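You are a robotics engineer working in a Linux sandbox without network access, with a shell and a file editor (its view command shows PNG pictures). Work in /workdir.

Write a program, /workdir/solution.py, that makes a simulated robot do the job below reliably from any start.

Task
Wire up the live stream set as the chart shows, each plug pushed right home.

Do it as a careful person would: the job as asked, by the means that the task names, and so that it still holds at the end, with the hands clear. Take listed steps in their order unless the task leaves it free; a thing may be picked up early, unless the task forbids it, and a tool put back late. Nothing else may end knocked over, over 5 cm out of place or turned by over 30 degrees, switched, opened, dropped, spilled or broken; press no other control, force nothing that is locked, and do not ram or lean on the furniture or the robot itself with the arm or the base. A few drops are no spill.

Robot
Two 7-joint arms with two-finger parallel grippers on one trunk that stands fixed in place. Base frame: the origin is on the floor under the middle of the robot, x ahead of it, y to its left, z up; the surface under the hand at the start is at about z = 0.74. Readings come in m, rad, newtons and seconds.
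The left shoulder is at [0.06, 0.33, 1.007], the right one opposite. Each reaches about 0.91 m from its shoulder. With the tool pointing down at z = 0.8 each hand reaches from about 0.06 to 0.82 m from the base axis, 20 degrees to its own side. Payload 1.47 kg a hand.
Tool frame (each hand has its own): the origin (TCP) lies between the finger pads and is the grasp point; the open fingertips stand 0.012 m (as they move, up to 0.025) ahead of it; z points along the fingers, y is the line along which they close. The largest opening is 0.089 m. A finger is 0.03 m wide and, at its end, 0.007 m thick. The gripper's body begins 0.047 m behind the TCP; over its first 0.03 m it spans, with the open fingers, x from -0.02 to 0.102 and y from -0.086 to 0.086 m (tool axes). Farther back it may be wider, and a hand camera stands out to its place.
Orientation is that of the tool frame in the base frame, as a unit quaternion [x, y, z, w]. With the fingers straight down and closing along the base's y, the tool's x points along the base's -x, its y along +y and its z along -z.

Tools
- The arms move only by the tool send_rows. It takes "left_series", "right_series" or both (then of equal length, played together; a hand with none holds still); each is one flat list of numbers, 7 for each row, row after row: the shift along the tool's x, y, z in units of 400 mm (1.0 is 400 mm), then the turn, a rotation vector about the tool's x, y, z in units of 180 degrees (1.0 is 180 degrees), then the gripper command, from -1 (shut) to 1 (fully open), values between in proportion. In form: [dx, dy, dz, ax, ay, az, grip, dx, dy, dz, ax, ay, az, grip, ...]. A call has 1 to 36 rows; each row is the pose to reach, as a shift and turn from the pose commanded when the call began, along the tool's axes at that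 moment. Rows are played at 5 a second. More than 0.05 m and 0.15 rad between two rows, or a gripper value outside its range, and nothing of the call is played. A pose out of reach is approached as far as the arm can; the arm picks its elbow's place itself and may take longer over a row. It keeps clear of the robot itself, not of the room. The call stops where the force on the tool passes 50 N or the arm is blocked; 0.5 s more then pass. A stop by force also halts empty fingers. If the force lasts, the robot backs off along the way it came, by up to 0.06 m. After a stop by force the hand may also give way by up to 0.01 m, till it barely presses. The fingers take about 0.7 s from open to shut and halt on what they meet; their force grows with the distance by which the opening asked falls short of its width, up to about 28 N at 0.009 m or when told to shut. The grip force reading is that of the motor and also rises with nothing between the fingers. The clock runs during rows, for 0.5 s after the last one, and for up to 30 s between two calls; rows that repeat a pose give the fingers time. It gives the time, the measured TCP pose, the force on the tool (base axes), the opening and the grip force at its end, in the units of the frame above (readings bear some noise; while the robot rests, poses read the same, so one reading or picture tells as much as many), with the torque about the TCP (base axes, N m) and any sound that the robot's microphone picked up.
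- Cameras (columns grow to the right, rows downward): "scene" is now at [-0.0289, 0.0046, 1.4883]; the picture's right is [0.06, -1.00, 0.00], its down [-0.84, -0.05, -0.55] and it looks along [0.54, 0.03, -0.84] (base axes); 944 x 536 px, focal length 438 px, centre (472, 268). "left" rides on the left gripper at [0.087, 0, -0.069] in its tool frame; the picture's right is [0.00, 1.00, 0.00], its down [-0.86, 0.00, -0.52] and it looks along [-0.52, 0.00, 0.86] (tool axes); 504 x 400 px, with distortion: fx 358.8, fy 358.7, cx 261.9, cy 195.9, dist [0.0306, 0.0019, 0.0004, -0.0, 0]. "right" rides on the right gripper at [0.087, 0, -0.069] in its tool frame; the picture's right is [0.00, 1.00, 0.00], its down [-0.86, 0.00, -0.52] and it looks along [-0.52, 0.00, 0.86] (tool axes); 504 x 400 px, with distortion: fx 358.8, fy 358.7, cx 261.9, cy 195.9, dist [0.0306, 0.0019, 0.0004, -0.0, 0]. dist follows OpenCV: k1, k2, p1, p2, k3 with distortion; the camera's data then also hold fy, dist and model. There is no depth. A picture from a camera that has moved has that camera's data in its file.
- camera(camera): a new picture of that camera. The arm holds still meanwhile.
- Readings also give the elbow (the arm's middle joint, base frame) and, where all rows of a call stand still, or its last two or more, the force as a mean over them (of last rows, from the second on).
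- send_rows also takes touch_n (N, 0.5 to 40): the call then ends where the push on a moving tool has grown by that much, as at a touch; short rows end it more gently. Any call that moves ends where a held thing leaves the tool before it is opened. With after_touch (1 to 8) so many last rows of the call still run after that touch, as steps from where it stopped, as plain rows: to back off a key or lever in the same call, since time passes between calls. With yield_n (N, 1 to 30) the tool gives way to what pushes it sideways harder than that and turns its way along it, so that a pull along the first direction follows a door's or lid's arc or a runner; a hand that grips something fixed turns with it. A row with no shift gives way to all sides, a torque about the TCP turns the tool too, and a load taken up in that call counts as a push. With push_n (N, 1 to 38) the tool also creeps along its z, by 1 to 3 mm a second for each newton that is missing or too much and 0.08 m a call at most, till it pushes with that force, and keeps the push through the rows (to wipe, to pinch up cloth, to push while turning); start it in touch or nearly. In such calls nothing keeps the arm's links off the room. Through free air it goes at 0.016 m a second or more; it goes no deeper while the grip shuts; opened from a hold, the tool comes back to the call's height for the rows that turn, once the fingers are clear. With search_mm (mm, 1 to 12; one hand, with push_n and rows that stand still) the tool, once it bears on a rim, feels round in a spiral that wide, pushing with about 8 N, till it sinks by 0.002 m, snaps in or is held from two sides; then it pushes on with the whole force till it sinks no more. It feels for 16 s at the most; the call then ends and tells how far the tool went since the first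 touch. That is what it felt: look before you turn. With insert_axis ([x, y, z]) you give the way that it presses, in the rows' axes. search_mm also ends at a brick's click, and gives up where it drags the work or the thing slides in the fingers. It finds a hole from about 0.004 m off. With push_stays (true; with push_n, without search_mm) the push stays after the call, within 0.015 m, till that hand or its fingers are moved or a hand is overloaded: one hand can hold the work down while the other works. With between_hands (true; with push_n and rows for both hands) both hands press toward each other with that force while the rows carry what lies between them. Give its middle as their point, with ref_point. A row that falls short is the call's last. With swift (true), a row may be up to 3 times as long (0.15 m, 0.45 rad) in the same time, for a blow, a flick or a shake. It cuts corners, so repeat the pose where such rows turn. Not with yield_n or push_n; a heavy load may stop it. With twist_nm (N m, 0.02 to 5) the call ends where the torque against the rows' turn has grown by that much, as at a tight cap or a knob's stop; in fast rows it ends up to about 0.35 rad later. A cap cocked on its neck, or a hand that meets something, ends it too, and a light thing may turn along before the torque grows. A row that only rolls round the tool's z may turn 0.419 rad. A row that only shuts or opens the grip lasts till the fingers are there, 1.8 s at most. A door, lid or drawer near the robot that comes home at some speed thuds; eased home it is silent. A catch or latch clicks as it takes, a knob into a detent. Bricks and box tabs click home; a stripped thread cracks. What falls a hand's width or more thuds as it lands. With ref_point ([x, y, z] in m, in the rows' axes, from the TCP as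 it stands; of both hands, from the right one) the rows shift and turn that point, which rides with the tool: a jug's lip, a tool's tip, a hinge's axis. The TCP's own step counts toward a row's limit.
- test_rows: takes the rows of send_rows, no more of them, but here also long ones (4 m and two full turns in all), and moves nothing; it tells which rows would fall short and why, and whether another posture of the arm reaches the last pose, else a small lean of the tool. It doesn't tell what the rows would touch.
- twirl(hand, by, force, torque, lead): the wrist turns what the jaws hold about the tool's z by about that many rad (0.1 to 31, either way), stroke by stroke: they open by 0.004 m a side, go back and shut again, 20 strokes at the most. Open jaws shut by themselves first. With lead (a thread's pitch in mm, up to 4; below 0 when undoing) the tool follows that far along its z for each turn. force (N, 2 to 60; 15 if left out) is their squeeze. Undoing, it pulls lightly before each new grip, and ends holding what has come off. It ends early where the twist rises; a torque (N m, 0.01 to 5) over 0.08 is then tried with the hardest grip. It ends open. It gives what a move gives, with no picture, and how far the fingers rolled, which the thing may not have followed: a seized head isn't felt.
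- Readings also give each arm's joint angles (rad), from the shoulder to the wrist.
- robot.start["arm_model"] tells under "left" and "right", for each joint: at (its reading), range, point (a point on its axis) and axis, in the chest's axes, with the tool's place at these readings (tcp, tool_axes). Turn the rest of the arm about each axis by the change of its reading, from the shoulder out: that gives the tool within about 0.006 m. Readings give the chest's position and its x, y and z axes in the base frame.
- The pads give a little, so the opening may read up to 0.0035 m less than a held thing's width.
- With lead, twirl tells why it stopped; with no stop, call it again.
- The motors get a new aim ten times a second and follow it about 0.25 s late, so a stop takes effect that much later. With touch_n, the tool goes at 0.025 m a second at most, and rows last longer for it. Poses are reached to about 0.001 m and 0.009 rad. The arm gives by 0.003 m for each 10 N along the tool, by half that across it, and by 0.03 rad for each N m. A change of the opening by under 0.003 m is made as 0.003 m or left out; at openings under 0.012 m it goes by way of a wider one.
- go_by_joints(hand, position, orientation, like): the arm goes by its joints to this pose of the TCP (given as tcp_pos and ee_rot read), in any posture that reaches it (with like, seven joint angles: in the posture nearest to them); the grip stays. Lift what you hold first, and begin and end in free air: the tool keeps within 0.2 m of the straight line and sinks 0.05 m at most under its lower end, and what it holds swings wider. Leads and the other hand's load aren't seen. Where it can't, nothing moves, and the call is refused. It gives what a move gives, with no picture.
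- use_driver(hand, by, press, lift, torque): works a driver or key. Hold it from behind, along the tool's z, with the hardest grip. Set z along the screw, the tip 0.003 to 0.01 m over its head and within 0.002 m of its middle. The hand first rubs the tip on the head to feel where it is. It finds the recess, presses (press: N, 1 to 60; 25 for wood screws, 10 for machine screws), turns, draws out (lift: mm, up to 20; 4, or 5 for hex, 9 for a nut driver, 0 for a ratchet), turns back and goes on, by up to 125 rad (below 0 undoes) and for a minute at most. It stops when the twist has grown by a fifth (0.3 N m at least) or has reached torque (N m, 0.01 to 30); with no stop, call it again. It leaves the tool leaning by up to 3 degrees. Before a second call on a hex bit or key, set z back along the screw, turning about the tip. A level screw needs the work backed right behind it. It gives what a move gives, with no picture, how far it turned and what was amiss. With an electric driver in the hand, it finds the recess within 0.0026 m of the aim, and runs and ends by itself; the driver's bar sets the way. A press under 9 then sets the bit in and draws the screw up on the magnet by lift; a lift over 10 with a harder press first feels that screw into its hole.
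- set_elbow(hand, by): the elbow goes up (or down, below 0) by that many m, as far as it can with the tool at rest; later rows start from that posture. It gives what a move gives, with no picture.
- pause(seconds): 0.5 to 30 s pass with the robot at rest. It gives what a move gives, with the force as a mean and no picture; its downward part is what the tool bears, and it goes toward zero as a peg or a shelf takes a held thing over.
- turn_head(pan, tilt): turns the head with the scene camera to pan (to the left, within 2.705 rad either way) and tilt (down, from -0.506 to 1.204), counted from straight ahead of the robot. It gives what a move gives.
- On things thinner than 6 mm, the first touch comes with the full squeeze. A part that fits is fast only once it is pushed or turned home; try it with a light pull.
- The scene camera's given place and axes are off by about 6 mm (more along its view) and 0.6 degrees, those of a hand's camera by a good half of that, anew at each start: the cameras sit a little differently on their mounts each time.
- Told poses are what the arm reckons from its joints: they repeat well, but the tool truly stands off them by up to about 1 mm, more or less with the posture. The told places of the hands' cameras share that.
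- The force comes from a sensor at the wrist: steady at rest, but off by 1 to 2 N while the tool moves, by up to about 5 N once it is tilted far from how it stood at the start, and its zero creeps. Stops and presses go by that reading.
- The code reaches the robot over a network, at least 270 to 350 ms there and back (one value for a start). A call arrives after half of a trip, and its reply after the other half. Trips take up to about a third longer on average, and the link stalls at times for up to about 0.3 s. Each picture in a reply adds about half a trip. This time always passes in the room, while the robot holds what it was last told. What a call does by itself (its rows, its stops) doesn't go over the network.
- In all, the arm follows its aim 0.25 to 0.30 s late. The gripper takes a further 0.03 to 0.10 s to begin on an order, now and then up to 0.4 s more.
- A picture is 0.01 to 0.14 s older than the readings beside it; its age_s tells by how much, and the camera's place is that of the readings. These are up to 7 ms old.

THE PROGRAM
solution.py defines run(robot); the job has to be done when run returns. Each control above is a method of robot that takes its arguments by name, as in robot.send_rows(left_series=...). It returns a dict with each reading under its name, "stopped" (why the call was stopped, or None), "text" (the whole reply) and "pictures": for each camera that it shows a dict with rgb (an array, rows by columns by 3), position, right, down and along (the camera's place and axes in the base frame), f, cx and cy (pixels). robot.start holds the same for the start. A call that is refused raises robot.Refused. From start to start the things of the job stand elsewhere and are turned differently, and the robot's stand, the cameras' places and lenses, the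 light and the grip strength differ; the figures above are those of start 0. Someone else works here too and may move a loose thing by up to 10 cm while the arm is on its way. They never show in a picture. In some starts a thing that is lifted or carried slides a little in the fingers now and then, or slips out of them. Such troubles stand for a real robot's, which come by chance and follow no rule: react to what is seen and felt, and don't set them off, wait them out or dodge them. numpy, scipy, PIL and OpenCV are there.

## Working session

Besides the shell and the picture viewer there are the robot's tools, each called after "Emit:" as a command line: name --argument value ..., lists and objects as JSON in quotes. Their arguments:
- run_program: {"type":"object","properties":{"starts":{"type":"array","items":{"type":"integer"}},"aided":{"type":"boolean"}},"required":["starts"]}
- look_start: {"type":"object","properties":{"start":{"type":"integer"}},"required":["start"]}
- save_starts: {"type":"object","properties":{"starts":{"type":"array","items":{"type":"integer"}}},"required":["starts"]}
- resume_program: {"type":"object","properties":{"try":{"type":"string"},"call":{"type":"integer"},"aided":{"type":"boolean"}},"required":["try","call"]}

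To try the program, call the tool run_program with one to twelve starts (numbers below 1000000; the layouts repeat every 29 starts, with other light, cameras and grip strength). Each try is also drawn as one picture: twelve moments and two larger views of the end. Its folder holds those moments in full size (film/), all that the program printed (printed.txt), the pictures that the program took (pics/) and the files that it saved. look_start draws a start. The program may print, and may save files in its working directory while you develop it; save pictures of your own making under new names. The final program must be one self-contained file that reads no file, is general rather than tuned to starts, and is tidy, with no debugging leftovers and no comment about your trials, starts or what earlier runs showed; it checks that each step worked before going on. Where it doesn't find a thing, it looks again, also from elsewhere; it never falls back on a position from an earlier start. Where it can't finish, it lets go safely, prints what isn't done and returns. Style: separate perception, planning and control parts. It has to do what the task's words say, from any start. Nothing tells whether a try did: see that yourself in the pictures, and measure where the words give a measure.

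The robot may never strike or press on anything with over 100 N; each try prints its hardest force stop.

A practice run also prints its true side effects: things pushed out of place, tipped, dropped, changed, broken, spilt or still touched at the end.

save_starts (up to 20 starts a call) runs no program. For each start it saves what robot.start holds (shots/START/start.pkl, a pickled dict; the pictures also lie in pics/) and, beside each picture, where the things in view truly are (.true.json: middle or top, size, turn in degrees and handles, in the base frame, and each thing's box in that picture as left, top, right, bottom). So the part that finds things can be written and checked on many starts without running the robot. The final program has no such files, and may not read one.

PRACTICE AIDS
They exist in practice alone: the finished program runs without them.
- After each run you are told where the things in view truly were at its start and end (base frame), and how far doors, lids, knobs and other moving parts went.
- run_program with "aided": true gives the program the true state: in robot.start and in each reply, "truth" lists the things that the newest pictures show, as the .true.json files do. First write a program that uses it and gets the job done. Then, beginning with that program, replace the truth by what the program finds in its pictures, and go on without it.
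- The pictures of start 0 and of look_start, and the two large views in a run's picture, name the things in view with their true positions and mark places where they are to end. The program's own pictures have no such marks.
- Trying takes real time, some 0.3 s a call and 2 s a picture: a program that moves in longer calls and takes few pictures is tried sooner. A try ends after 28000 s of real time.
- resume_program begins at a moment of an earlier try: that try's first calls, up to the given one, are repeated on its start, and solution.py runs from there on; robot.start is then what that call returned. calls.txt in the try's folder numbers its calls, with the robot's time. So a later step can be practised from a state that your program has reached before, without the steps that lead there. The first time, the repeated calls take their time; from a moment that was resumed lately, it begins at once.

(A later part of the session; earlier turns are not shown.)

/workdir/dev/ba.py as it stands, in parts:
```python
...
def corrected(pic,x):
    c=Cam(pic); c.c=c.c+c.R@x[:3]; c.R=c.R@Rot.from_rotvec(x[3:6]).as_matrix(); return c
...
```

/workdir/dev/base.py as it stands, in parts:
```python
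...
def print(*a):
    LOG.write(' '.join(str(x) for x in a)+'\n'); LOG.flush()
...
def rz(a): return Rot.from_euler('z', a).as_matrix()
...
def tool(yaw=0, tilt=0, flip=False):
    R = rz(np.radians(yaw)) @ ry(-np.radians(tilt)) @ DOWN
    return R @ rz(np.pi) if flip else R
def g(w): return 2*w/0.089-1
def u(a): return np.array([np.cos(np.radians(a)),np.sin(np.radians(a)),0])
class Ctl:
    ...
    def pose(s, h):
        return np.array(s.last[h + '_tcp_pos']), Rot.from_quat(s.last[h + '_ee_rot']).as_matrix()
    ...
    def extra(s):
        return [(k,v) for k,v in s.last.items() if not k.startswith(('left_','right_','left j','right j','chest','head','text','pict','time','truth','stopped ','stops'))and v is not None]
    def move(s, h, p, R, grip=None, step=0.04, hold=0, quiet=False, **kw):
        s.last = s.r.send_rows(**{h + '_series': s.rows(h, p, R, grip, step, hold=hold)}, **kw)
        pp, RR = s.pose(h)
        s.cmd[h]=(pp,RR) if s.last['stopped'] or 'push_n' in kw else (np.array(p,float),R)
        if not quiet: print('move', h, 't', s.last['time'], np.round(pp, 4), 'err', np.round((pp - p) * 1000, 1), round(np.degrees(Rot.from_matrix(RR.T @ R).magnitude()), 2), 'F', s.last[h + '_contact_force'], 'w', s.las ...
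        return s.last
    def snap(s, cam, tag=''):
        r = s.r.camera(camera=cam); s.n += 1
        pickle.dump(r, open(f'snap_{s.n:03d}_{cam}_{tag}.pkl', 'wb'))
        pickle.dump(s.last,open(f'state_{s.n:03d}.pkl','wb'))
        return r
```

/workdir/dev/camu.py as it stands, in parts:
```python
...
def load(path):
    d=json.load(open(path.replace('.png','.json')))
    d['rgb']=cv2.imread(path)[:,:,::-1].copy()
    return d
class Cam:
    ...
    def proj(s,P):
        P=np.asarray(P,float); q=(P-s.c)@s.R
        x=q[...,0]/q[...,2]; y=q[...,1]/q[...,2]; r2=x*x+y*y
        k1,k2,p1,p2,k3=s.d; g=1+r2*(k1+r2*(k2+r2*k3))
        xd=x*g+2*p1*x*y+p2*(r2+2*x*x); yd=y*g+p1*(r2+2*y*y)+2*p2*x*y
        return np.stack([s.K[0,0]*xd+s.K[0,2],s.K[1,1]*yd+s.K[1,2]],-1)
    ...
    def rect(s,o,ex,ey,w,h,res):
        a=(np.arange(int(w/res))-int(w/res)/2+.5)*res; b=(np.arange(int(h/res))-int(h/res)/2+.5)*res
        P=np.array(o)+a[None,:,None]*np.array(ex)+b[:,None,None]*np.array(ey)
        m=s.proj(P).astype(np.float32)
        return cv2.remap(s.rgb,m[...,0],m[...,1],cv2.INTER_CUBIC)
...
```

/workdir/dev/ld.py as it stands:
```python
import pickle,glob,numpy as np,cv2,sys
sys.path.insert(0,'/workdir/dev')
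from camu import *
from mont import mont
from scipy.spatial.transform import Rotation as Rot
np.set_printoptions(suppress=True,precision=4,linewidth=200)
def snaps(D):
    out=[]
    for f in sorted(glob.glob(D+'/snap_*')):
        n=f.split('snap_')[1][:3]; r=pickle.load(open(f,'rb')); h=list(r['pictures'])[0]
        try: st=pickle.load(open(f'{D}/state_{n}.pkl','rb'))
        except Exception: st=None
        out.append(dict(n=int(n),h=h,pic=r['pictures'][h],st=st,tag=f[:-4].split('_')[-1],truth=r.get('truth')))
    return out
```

Emit:
run_program --starts '[0,58]'

```text
start 0: the program ran to its end; ended at 249 s after 173 calls; force stops 0; side effects: none; picture: runs/011_start0/film.png
truly, at the start (base frame, m): purple lead middle [0.385, 0.347, 0.743]; purple plug middle [0.523, 0.345, 0.747], turned -114.0 degrees; purple plug middle [0.479, 0.246, 0.747], turned -114.0 degrees; red lead middle [0.406, 0.059, 0.743]; red plug middle [0.497, 0.149, 0.745], turned -70.0 degrees; red plug middle [0.533, 0.047, 0.745], turned -70.0 degrees; green lead middle [0.324, 0.01, 0.743]; green plug middle [0.433, 0.083, 0.746], turned -80.0 degrees; green plug middle [0.451, -0.024, 0.746], turned -81.0 degrees; blue lead middle [0.291, -0.108, 0.741]; blue plug middle [0.414, -0.072, 0.745], turned -99.0 degrees; blue plug middle [0.398, -0.178, 0.745], turned -99.0 degrees; yellow lead middle [0.326, -0.357, 0.743]; yellow plug middle [0.446, -0.309, 0.746], turned -93.0 degrees; yellow plug middle [0.44, -0.417, 0.746], turned -93.0 degrees; phone dock middle [0.645, -0.233, 0.844], turned -97.0 degrees
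truly, at the end (base frame, m): purple lead middle [0.469, 0.307, 0.75]; purple plug middle [0.64, 0.313, 0.774], turned -70.0 degrees; purple plug middle [0.494, 0.203, 0.748], turned -120.0 degrees; red lead middle [0.461, 0.082, 0.75]; red plug middle [0.608, 0.108, 0.774], turned -92.0 degrees; red plug middle [0.533, 0.047, 0.745], turned -70.0 degrees; green lead middle [0.427, -0.091, 0.75]; green plug middle [0.431, 0.093, 0.746], turned -33.0 degrees; green plug middle [0.584, -0.201, 0.774], turned -97.0 degrees; blue lead middle [0.434, -0.077, 0.752]; blue plug middle [0.582, -0.066, 0.774], turned -94.0 degrees; blue plug middle [0.417, -0.218, 0.745], turned -168.0 degrees; yellow lead middle [0.415, -0.387, 0.75]; yellow plug middle [0.46, -0.293, 0.747], turned -72.0 degrees; yellow plug middle [0.574, -0.395, 0.774], turned -90.0 degrees; phone dock middle [0.656, -0.236, 0.844], turned -98.0 degrees

start 58: the program ran to its end; ended at 263 s after 177 calls; force stops 0; side effects: none; picture: runs/011_start58/film.png
truly, at the start (base frame, m): purple lead middle [0.385, 0.347, 0.743]; purple plug middle [0.523, 0.345, 0.747], turned -114.0 degrees; purple plug middle [0.479, 0.246, 0.747], turned -114.0 degrees; red lead middle [0.406, 0.059, 0.743]; red plug middle [0.497, 0.149, 0.745], turned -70.0 degrees; red plug middle [0.533, 0.047, 0.745], turned -70.0 degrees; green lead middle [0.324, 0.01, 0.743]; green plug middle [0.433, 0.083, 0.746], turned -80.0 degrees; green plug middle [0.451, -0.024, 0.746], turned -81.0 degrees; blue lead middle [0.291, -0.108, 0.741]; blue plug middle [0.414, -0.072, 0.745], turned -99.0 degrees; blue plug middle [0.398, -0.178, 0.745], turned -99.0 degrees; yellow lead middle [0.326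, -0.357, 0.743]; yellow plug middle [0.446, -0.309, 0.746], turned -93.0 degrees; yellow plug middle [0.44, -0.417, 0.746], turned -93.0 degrees; mixer middle [0.679, 0.13, 0.779], turned -91.0 degrees
truly, at the end (base frame, m): purple lead middle [0.47, 0.299, 0.75]; purple plug middle [0.64, 0.312, 0.774], turned -69.0 degrees; purple plug middle [0.505, 0.199, 0.748], turned -117.0 degrees; red lead middle [0.461, 0.082, 0.75]; red plug middle [0.608, 0.108, 0.773], turned -92.0 degrees; red plug middle [0.533, 0.047, 0.745], turned -70.0 degrees; green lead middle [0.424, -0.09, 0.75]; green plug middle [0.431, 0.093, 0.746], turned -34.0 degrees; green plug middle [0.581, -0.2, 0.774], turned -97.0 degrees; blue lead middle [0.432, -0.074, 0.752]; blue plug middle [0.581, -0.066, 0.774], turned -96.0 degrees; blue plug middle [0.417, -0.215, 0.745], turned -167.0 degrees; yellow lead middle [0.422, -0.391, 0.75]; yellow plug middle [0.464, -0.287, 0.747], turned -63.0 degrees; yellow plug middle [0.58, -0.396, 0.774], turned -90.0 degrees; phone dock middle [0.653, -0.234, 0.844], turned -98.0 degrees
```

```bash
cd /workdir; for D in $(ls -d runs/* | tail -2); do echo $D; cut -c1-400 $D/log.txt; done
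```

```text
runs/011_start0
jack off [-0.1 -0.3] -17.8:8/3/3 -17.7:8/2/2 -15.7:6/0/-1 -13.8:6/1/-1 -12.7:6/1/-1 -12.2:9/1/0 -11.5:11/2/1 -11.1:14/2/2 -10.7:14/2/2 -8.3:11/0/-1 -7.6:13/0/-0 -5.7:12/0/-0 -1.4:7/-1/-2 0.4:7/0/-2 0.4:10/1/1 2.6:9/0/-1 4.5:8/0/0  [-0.01  0.14 -0.01]
usbc off [-0.2  0.4] -7.0:3/0/1 -5.9:6/1/2 -5.8:7/1/1 -5.5:8/1/2 -5.5:11/1/1 -4.5:12/1/1 -3.1:12/-0/1 -1.3:10/-1/-1 0.1:11/-1/0 3.5:8/-1/-1 4.8:7/-2/-1  [-0.01  0.14 -0.04]
barrel off [0.  0.3] -6.3:3/-0/1 -5.4:3/-0/-1 -4.7:5/-0/-0 -3.9:7/1/1 -3.3:9/-1/2 -2.9:10/0/1 -0.5:10/0/0 0.9:10/-1/0 [('heard', 'snap')] [ 0.02  0.2  -0.01]
usba off [-0.3  0.2] -9.9:2/-0/-2 -9.1:3/0/-2 -8.1:6/-1/-0 -7.8:7/-2/1 -7.6:8/-1/-0 -6.7:10/-1/0 -6.7:11/-2/1 -4.9:11/-0/0 -4.1:12/-1/0 -2.1:11/-1/0 -1.9:13/0/0 3.7:6/1/-2 5.6:6/0/-2  [0.02 0.14 0.02]
mini off [-0.1  0.7] -7.7:3/-2/0 -7.4:5/-1/-1 -5.9:6/-1/-1 -5.0:6/-1/-1 -3.9:7/-0/-1 -3.5:9/-1/1 -1.9:9/-0/1 -0.6:9/1/0 0.2:8/2/-2 1.4:10/1/1 2.7:10/1/1 3.1:11/0/1 10.0:3/0/-4  [ 0.03  0.19 -0.02]
runs/011_start58
jack off [ 0.2 -0.1] -16.3:5/2/2 -14.8:5/1/1 -14.1:4/1/0 -12.0:4/1/0 -11.4:6/2/2 -11.0:8/2/1 -10.8:9/1/0 -10.1:12/1/1 -9.1:12/0/-0 -7.5:11/0/-0 -7.1:13/0/0 -4.8:11/-0/-1 -0.8:7/-1/-1 0.9:6/-0/-2 2.5:8/-0/-0 4.4:7/0/0  [0.06 0.16 0.  ]
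usbc off [ 0.2 -0.2] -6.3:3/0/1 -5.5:5/1/2 -5.4:7/1/1 -5.3:11/3/3 -4.2:10/1/1 -4.1:12/1/1 -2.1:12/0/1 -1.0:12/0/1 1.1:11/-1/-1 2.0:12/-0/1 5.6:8/-1/-0  [-0.07  0.16 -0.02]
barrel off [-0.1 -0.5] -7.9:1/1/1 -7.3:3/1/2 -6.2:5/2/2 -5.8:7/1/1 -5.3:10/1/2 -4.6:10/0/1 -4.2:12/1/2 -3.6:14/-0/2 -3.1:16/0/2 -3.1:18/0/2 -0.9:17/0/1 0.5:16/0/1 2.7:15/-0/-1 6.5:10/-0/-2  [0.03 0.28 0.01]
usba off [-0.4  0.1] -9.6:3/-1/1 -9.2:3/-1/-0 -9.2:4/-0/-0 -8.1:6/-0/0 -7.7:7/-1/1 -7.2:9/-2/2 -7.0:10/-1/0 -5.7:11/-1/0 -4.1:11/-0/0 -4.1:12/-0/0 -2.0:11/-0/0 2.3:7/1/-1 4.6:6/1/-1  [0.   0.18 0.01]
mini off [-0.1 -0.3] -8.3:1/2/0 -7.8:3/1/1 -7.5:4/1/0 -5.5:5/1/-0 -4.4:5/1/-0 -3.4:6/0/1 -3.2:7/0/-0 -2.3:10/-1/1 -1.4:11/-0/1 -0.1:11/0/1 1.4:10/2/-0 2.4:11/1/1 3.9:12/1/1 7.4:6/1/-2  [ 0.01  0.16 -0.03]
```

```bash
cd /workdir; cat > dev/e9.py <<'EOF'
def job(c,name,h,cen,yaw,total,pin,sock,syaw,axis):
    gp=np.array(cen)+u(yaw)*(total/2-pin-0.019); gp[2]=0.7665
    c.move(h,gp+[0,0,0.04],tool(yaw),grip=g(0.04),quiet=True)
    c.move(h,gp,tool(yaw),step=0.015,hold=1,quiet=True)
    c.move(h,gp,tool(yaw),grip=-1,hold=3,quiet=True); dz=c.pose(h)[0][2]-cen[2]
    c.move(h,gp+[0,0,0.04],tool(yaw),step=0.015,quiet=True)
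    home=np.array(sock)-u(syaw)*0.019+[0,0,dz]; R=tool(syaw); L=rz(np.radians(syaw))
    tgt=home-u(syaw)*(pin+0.005)
    c.move(h,tgt-u(syaw)*0.02,R,step=0.015,hold=1,quiet=True)
    c.move(h,tgt,R,step=0.005,hold=1,quiet=True)
    def rep(t):
        print(name,t,np.round(L.T@(c.pose(h)[0]-home)*1000,1),(L.T@c.last[h+'_contact_force']).round(1),(L.T@c.last[h+'_ft_torque']).round(2),c.extra())
    c.move(h,home,R,step=0.002,touch_n=7,quiet=True); rep('touch')
    c.move(h,*c.cmd[h],hold=10,push_n=9,insert_axis=[-1,0,0],quiet=True); rep('push')
    c.snap(h,'a')
    for ax,amp,ref in ((0,0.25,[0,0,dz]),(2,0.04,[-0.03,0,dz])):
      for k in range(2):
        rows=[]
        for a in np.sin(np.arange(1,25)/12*2*np.pi)*amp:
            w=[0,0,0]; w[ax]=float(a/np.pi); rows+=[0,0,0]+w+[-1]
        c.last=c.r.send_rows(**{h+'_series':rows},push_n=9,insert_axis=[-1,0,0],ref_point=[float(v) for v in ref]); c.cmd[h]=c.pose(h); rep(f'axis{ax}')
        c.snap(h,'b')
    c.move(h,*c.pose(h),hold=2,quiet=True)
    c.move(h,*c.cmd[h],grip=g(0.03),hold=2,quiet=True)
    c.move(h,c.cmd[h][0]+[0,0,0.04],R,quiet=True)
    c.move(h,c.cmd[h][0]+[0.03,0,0.05],R,grip=1,quiet=True); c.snap(h,'top')
    c.move(h,c.cmd[h][0]+[-0.1,0,0.0],R,quiet=True)
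def run(robot):
    c = Ctl(robot)
    c.move('left',[0.4,0.3,0.95],tool(),quiet=True); c.move('right',[0.4,-0.3,0.95],tool(),quiet=True)
    job(c,'jack','left',[0.523,0.345,0.7475],-24,0.076,0.030,[0.6439,0.3122,0.7742],21,0)
    job(c,'barrel','right',[0.44,-0.417,0.7465],-3,0.050,0.0095,[0.5887,-0.3956,0.7739],0,0)
EOF
cat dev/base.py dev/e9.py > solution.py
```

```text
(no output)
```

Emit:
run_program --starts '[58]'

```text
start 58: the program ran to its end; ended at 107 s after 48 calls; force stops 0; side effects: none; picture: runs/012_start58/film.png
truly, at the start (base frame, m): purple lead middle [0.385, 0.347, 0.743]; purple plug middle [0.523, 0.345, 0.747], turned -114.0 degrees; purple plug middle [0.479, 0.246, 0.747], turned -114.0 degrees; red lead middle [0.406, 0.059, 0.743]; red plug middle [0.497, 0.149, 0.745], turned -70.0 degrees; red plug middle [0.533, 0.047, 0.745], turned -70.0 degrees; green lead middle [0.324, 0.01, 0.743]; green plug middle [0.433, 0.083, 0.746], turned -80.0 degrees; green plug middle [0.451, -0.024, 0.746], turned -81.0 degrees; blue lead middle [0.291, -0.108, 0.741]; blue plug middle [0.414, -0.072, 0.745], turned -99.0 degrees; blue plug middle [0.398, -0.178, 0.745], turned -99.0 degrees; yellow lead middle [0.326, -0.357, 0.743]; yellow plug middle [0.446, -0.309, 0.746], turned -93.0 degrees; yellow plug middle [0.44, -0.417, 0.746], turned -93.0 degrees; mixer middle [0.679, 0.13, 0.779], turned -91.0 degrees
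truly, at the end (base frame, m): purple lead middle [0.47, 0.302, 0.75]; purple plug middle [0.637, 0.309, 0.774], turned -69.0 degrees; purple plug middle [0.5, 0.199, 0.748], turned -121.0 degrees; red lead middle [0.406, 0.059, 0.743]; red plug middle [0.497, 0.149, 0.745], turned -70.0 degrees; red plug middle [0.533, 0.047, 0.745], turned -70.0 degrees; green lead middle [0.324, 0.01, 0.743]; green plug middle [0.433, 0.083, 0.746], turned -80.0 degrees; green plug middle [0.451, -0.024, 0.746], turned -81.0 degrees; blue lead middle [0.291, -0.108, 0.741]; blue plug middle [0.414, -0.072, 0.745], turned -99.0 degrees; blue plug middle [0.398, -0.178, 0.745], turned -99.0 degrees; yellow lead middle [0.413, -0.386, 0.75]; yellow plug middle [0.46, -0.293, 0.747], turned -72.0 degrees; yellow plug middle [0.571, -0.395, 0.774], turned -90.0 degrees; microphone middle [0.698, 0.332, 0.863], turned -69.0 degrees
```

```bash
cd /workdir; for D in $(ls -d runs/* | tail -1); do echo $D; cut -c1-200 $D/log.txt; done
```

```text
runs/012_start58
jack touch [-11.1   0.4  -0.7] [ 0.3  0.2 -1.5] [0.06 0.12 0.01] [('stopped', "stopped in row 15 (left hand): the force on the tool changed by as much as was asked; the commanded pose now lies on the 
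jack push [-10.3   0.2  -0.5] [-9.3  3.   1.4] [0.15 0.17 0.15] []
jack axis0 [-6.6  0.1 -0.8] [-7.1  0.7  0.1] [0.06 0.18 0.03] []
jack axis0 [-2.2 -0.1 -0.6] [-8.8  3.1  1.6] [0.14 0.14 0.12] []
jack axis2 [-0.9 -0.4 -0.6] [-10.2   2.7   1.8] [0.05 0.15 0.14] []
jack axis2 [ 0.8 -0.7 -0.6] [-10.5   2.3   1.2] [0.1  0.14 0.1 ] []
barrel touch [-6.5  1.   0.2] [-0.2 -0.1 -0.2] [-0.02 -0.02  0.  ] [('stopped', "stopped in row 8 (right hand): the force on the tool changed by as much as was asked; the commanded pose now lies on th
barrel push [-5.3  0.8  0.3] [-9.7  0.4  4.2] [-0.01  0.05  0.01] []
barrel axis0 [-3.9  0.9  0.3] [-7.5 -0.2  2.5] [0.02 0.04 0.  ] []
barrel axis0 [-3.4  0.9  0.3] [-8.4  0.   3.6] [0.01 0.04 0.01] []
barrel axis2 [-3.5  0.9  0.1] [-10.   -0.1   3.9] [0.01 0.07 0.01] []
barrel axis2 [-3.1  0.7  0.2] [-7.7  0.2  2.9] [-0.05  0.06  0.02] []
```

```bash
cd /workdir/dev; cat > txt.py <<'EOF'
from ba import *
from PIL import Image, ImageDraw, ImageFont
from scipy.optimize import minimize
print(ImageFont.load_default(20))
S=snaps('../runs/006_start0'); cal=pickle.load(open('../runs/006_start0/cal.pkl','rb'))
def ink(word,bold):
    im=Image.new('L',(60*len(word)+40,90)); ImageDraw.Draw(im).text((10,5),word,fill=255,font=ImageFont.load_default(64),stroke_width=bold)
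    return np.asarray(im.crop(im.getbbox()),np.float32)/255
D={'mic':([0.6439,0.3122],21,[('OUT',0,53.5,26,9,1),('MICROPHONE',0,12.5,73,8,0)]),
'mixer':([0.6187,0.1302],-0.5,[('MIC',-66,53.5,23,9,1),('EAR',-22,53.5,27,9,1),('POWER',22,53.5,34,7,1),('LIVE',66,53.5,28,9,1),('MIXER',0,12.5,35,8,0)]),
'charger':([0.5904,-0.066],-9.1,[('SOUND',-46,53.5,35,7,1),('PHONE',0,53.5,35,7,1),('LAMP',46,53.5,34,9,1),('CHARGER',0,12.5,54,8,0)]),
'dock':([0.5841,-0.2262],-6.6,[('AUDIO',-24,53.5,34,8,1),('POWER',24,53.5,34,7,1),('PHONE DOCK',0,12.5,73,8,0)]),
'ring':([0.5887,-0.3956],0,[('POWER',0,53.5,34,7,1),('RING LIGHT',0,12.5,62,8,0)])}
ims=[]
for n,(c,yaw,W) in D.items():
    a=np.radians(yaw); u=np.array([np.cos(a),np.sin(a),0]); r=np.array([u[1],-u[0],0]); o=np.r_[c,0.774]
    best=[]
    for s in S[:-1]:
        if s['tag']=='fing': continue
        cam=corrected(s['pic'],cal[s['h']]); uv=cam.proj(o); d=o-cam.c
        if 150<uv[0]<370 and 20<uv[1]<235: best.append((d@u/np.linalg.norm(d)**2,cam))
    cam=max(best,key=lambda b:b[0])[1]
    im=cam.rect(o,r,[0,0,-1],0.2,0.08,0.00025); G=cv2.cvtColor(im,cv2.COLOR_RGB2GRAY).astype(np.float32)
    if n=='mixer': print('lum',np.percentile(G[150:170,130:142],10),G[135:140,110:160].mean(),G[160,400])
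    T=np.zeros_like(G)
    for w,s0,h0,wd,ht,b in W:
        K=ink(w,2 if b else 0)
        def ren(p):
            sx=p[2]*4/K.shape[1]; sy=p[3]*4/K.shape[0]
            A=np.array([[sx,0,399.5+p[0]*4-sx*(K.shape[1]-1)/2],[0,sy,159.5-(p[1]-34)*4-sy*(K.shape[0]-1)/2]])
            return cv2.GaussianBlur(cv2.warpAffine(K,A,G.shape[::-1]),(0,0),2.2)
        sl=(slice(int(160-(h0-34+ht/2+2)*4),int(160-(h0-34-ht/2-2)*4)),slice(int(400+(s0-wd/2-2)*4),int(400+(s0+wd/2+2)*4)))
        f=lambda p:-abs(np.corrcoef(ren(p)[sl].ravel(),G[sl].ravel())[0,1])
        p0=np.array([s0,h0,wd,ht],float); o2=minimize(f,p0,method='Nelder-Mead',options=dict(initial_simplex=np.vstack([p0,p0+np.eye(4)*0.7]),xatol=0.02))
        print(n,w,o2.x.round(1),round(-o2.fun,2)); T+=ren(o2.x)
    for x in (0,): 
        col=im[:,330 if n!='mixer' else 400].astype(int); print(n,'body',np.median(im[200:215,300:500].reshape(-1,3),0),'table',np.median(im[312:,300:500].reshape(-1,3),0))
    pr=G[270:320,340:460].mean(1); print('  bottom profile h=6.5..',pr[::2].round())
    pr=G[10:60,340:460].mean(1); print('  top profile h=71.5..',pr[::2].round())
EOF
python3 txt.py
```

```text
<PIL.ImageFont.FreeTypeFont object at 0x7f36fb6abb60>
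mic OUT [-0.  53.9 26.7  8.8] 0.97
mic MICROPHONE [-0.4 12.7 72.6  7.6] 0.81
mic body [159. 121. 105.] table [141. 130. 115.]
  bottom profile h=6.5.. [101.  95.  89.  80.  69.  59.  56.  63.  74.  84.  92.  98. 103. 108. 112. 116. 119. 122. 124. 126. 127. 129. 131. 132. 134.]
  top profile h=71.5.. [144. 144. 144. 144. 143. 143. 143. 144. 147. 151. 156. 160. 162. 163. 162. 155. 146. 141. 137. 136. 136. 136. 136. 136. 137.]
lum 23.0 109.896 36.0
mixer MIC [-65.9  54.   22.3   9.1] 0.96
mixer EAR [-22.1  53.8  26.    9.1] 0.95
mixer POWER [21.6 53.8 33.1  6.7] 0.95
mixer LIVE [65.7 53.9 27.5  9.2] 0.98
mixer MIXER [-0.7 12.9 33.6  7.8] 0.89
mixer body [42. 40. 36.] table [129. 122. 109.]
  bottom profile h=6.5.. [ 34.  33.  34.  38.  40.  37.  29.  27.  36.  54.  73.  88.  95. 102. 106. 109. 112. 115. 116. 119. 120. 121. 122. 123. 124.]
  top profile h=71.5.. [90. 64. 47. 44. 50. 59. 65. 63. 57. 50. 46. 48. 51. 50. 47. 42. 39. 38. 38. 39. 40. 40. 40. 40. 40.]
charger SOUND [-45.8  54.1  34.6   7. ] 0.92
charger PHONE [-0.  54.1 33.8  7.1] 0.93
charger LAMP [45.9 54.2 33.7  8.5] 0.91
charger CHARGER [-1.1 13.1 53.4  7.7] 0.75
charger body [114. 111. 103.] table [147. 141. 126.]
  bottom profile h=6.5.. [ 90.  86.  82.  72.  58.  47.  43.  46.  57.  75.  96. 110. 119. 123. 126. 129. 131. 133. 135. 136. 138. 139. 140. 142. 144.]
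  top profile h=71.5.. [152. 152. 151. 151. 151. 151. 150. 147. 145. 143. 141. 137. 132. 129. 125. 120. 115. 110. 107. 107. 107. 107. 106. 107. 107.]
dock AUDIO [-24.2  53.2  34.7   7.7] 0.97
dock POWER [23.6 53.3 33.1  6.6] 0.95
dock PHONE DOCK [ 0.4 12.2 72.3  7.7] 0.9
dock body [120. 110.  95.] table [123. 114. 100.]
  bottom profile h=6.5.. [ 94.  90.  86.  80.  72.  61.  49.  39.  36.  41.  52.  65.  76.  86.  93.  98. 101. 104. 107. 109. 111. 113. 114. 116. 117.]
  top profile h=71.5.. [140. 140. 140. 140. 140. 140. 140. 140. 141. 142. 143. 143. 141. 137. 133. 128. 124. 120. 115. 111. 109. 108. 109. 109. 108.]
ring POWER [-0.2 53.6 33.2  6.6] 0.94
ring RING LIGHT [ 0.9 12.4 61.1  8. ] 0.82
ring body [65. 91. 79.] table [121. 114. 100.]
  bottom profile h=6.5.. [ 67.  64.  61.  57.  51.  40.  30.  25.  33.  50.  65.  79.  89.  95.  99. 102. 105. 106. 108. 109. 111. 112. 113. 115. 117.]
  top profile h=71.5.. [109. 108. 108. 108. 108. 108. 107. 107. 106. 106. 106. 107. 106. 103.  99.  96.  92.  88.  84.  82.  82.  83.  83.  83.  83.]
```

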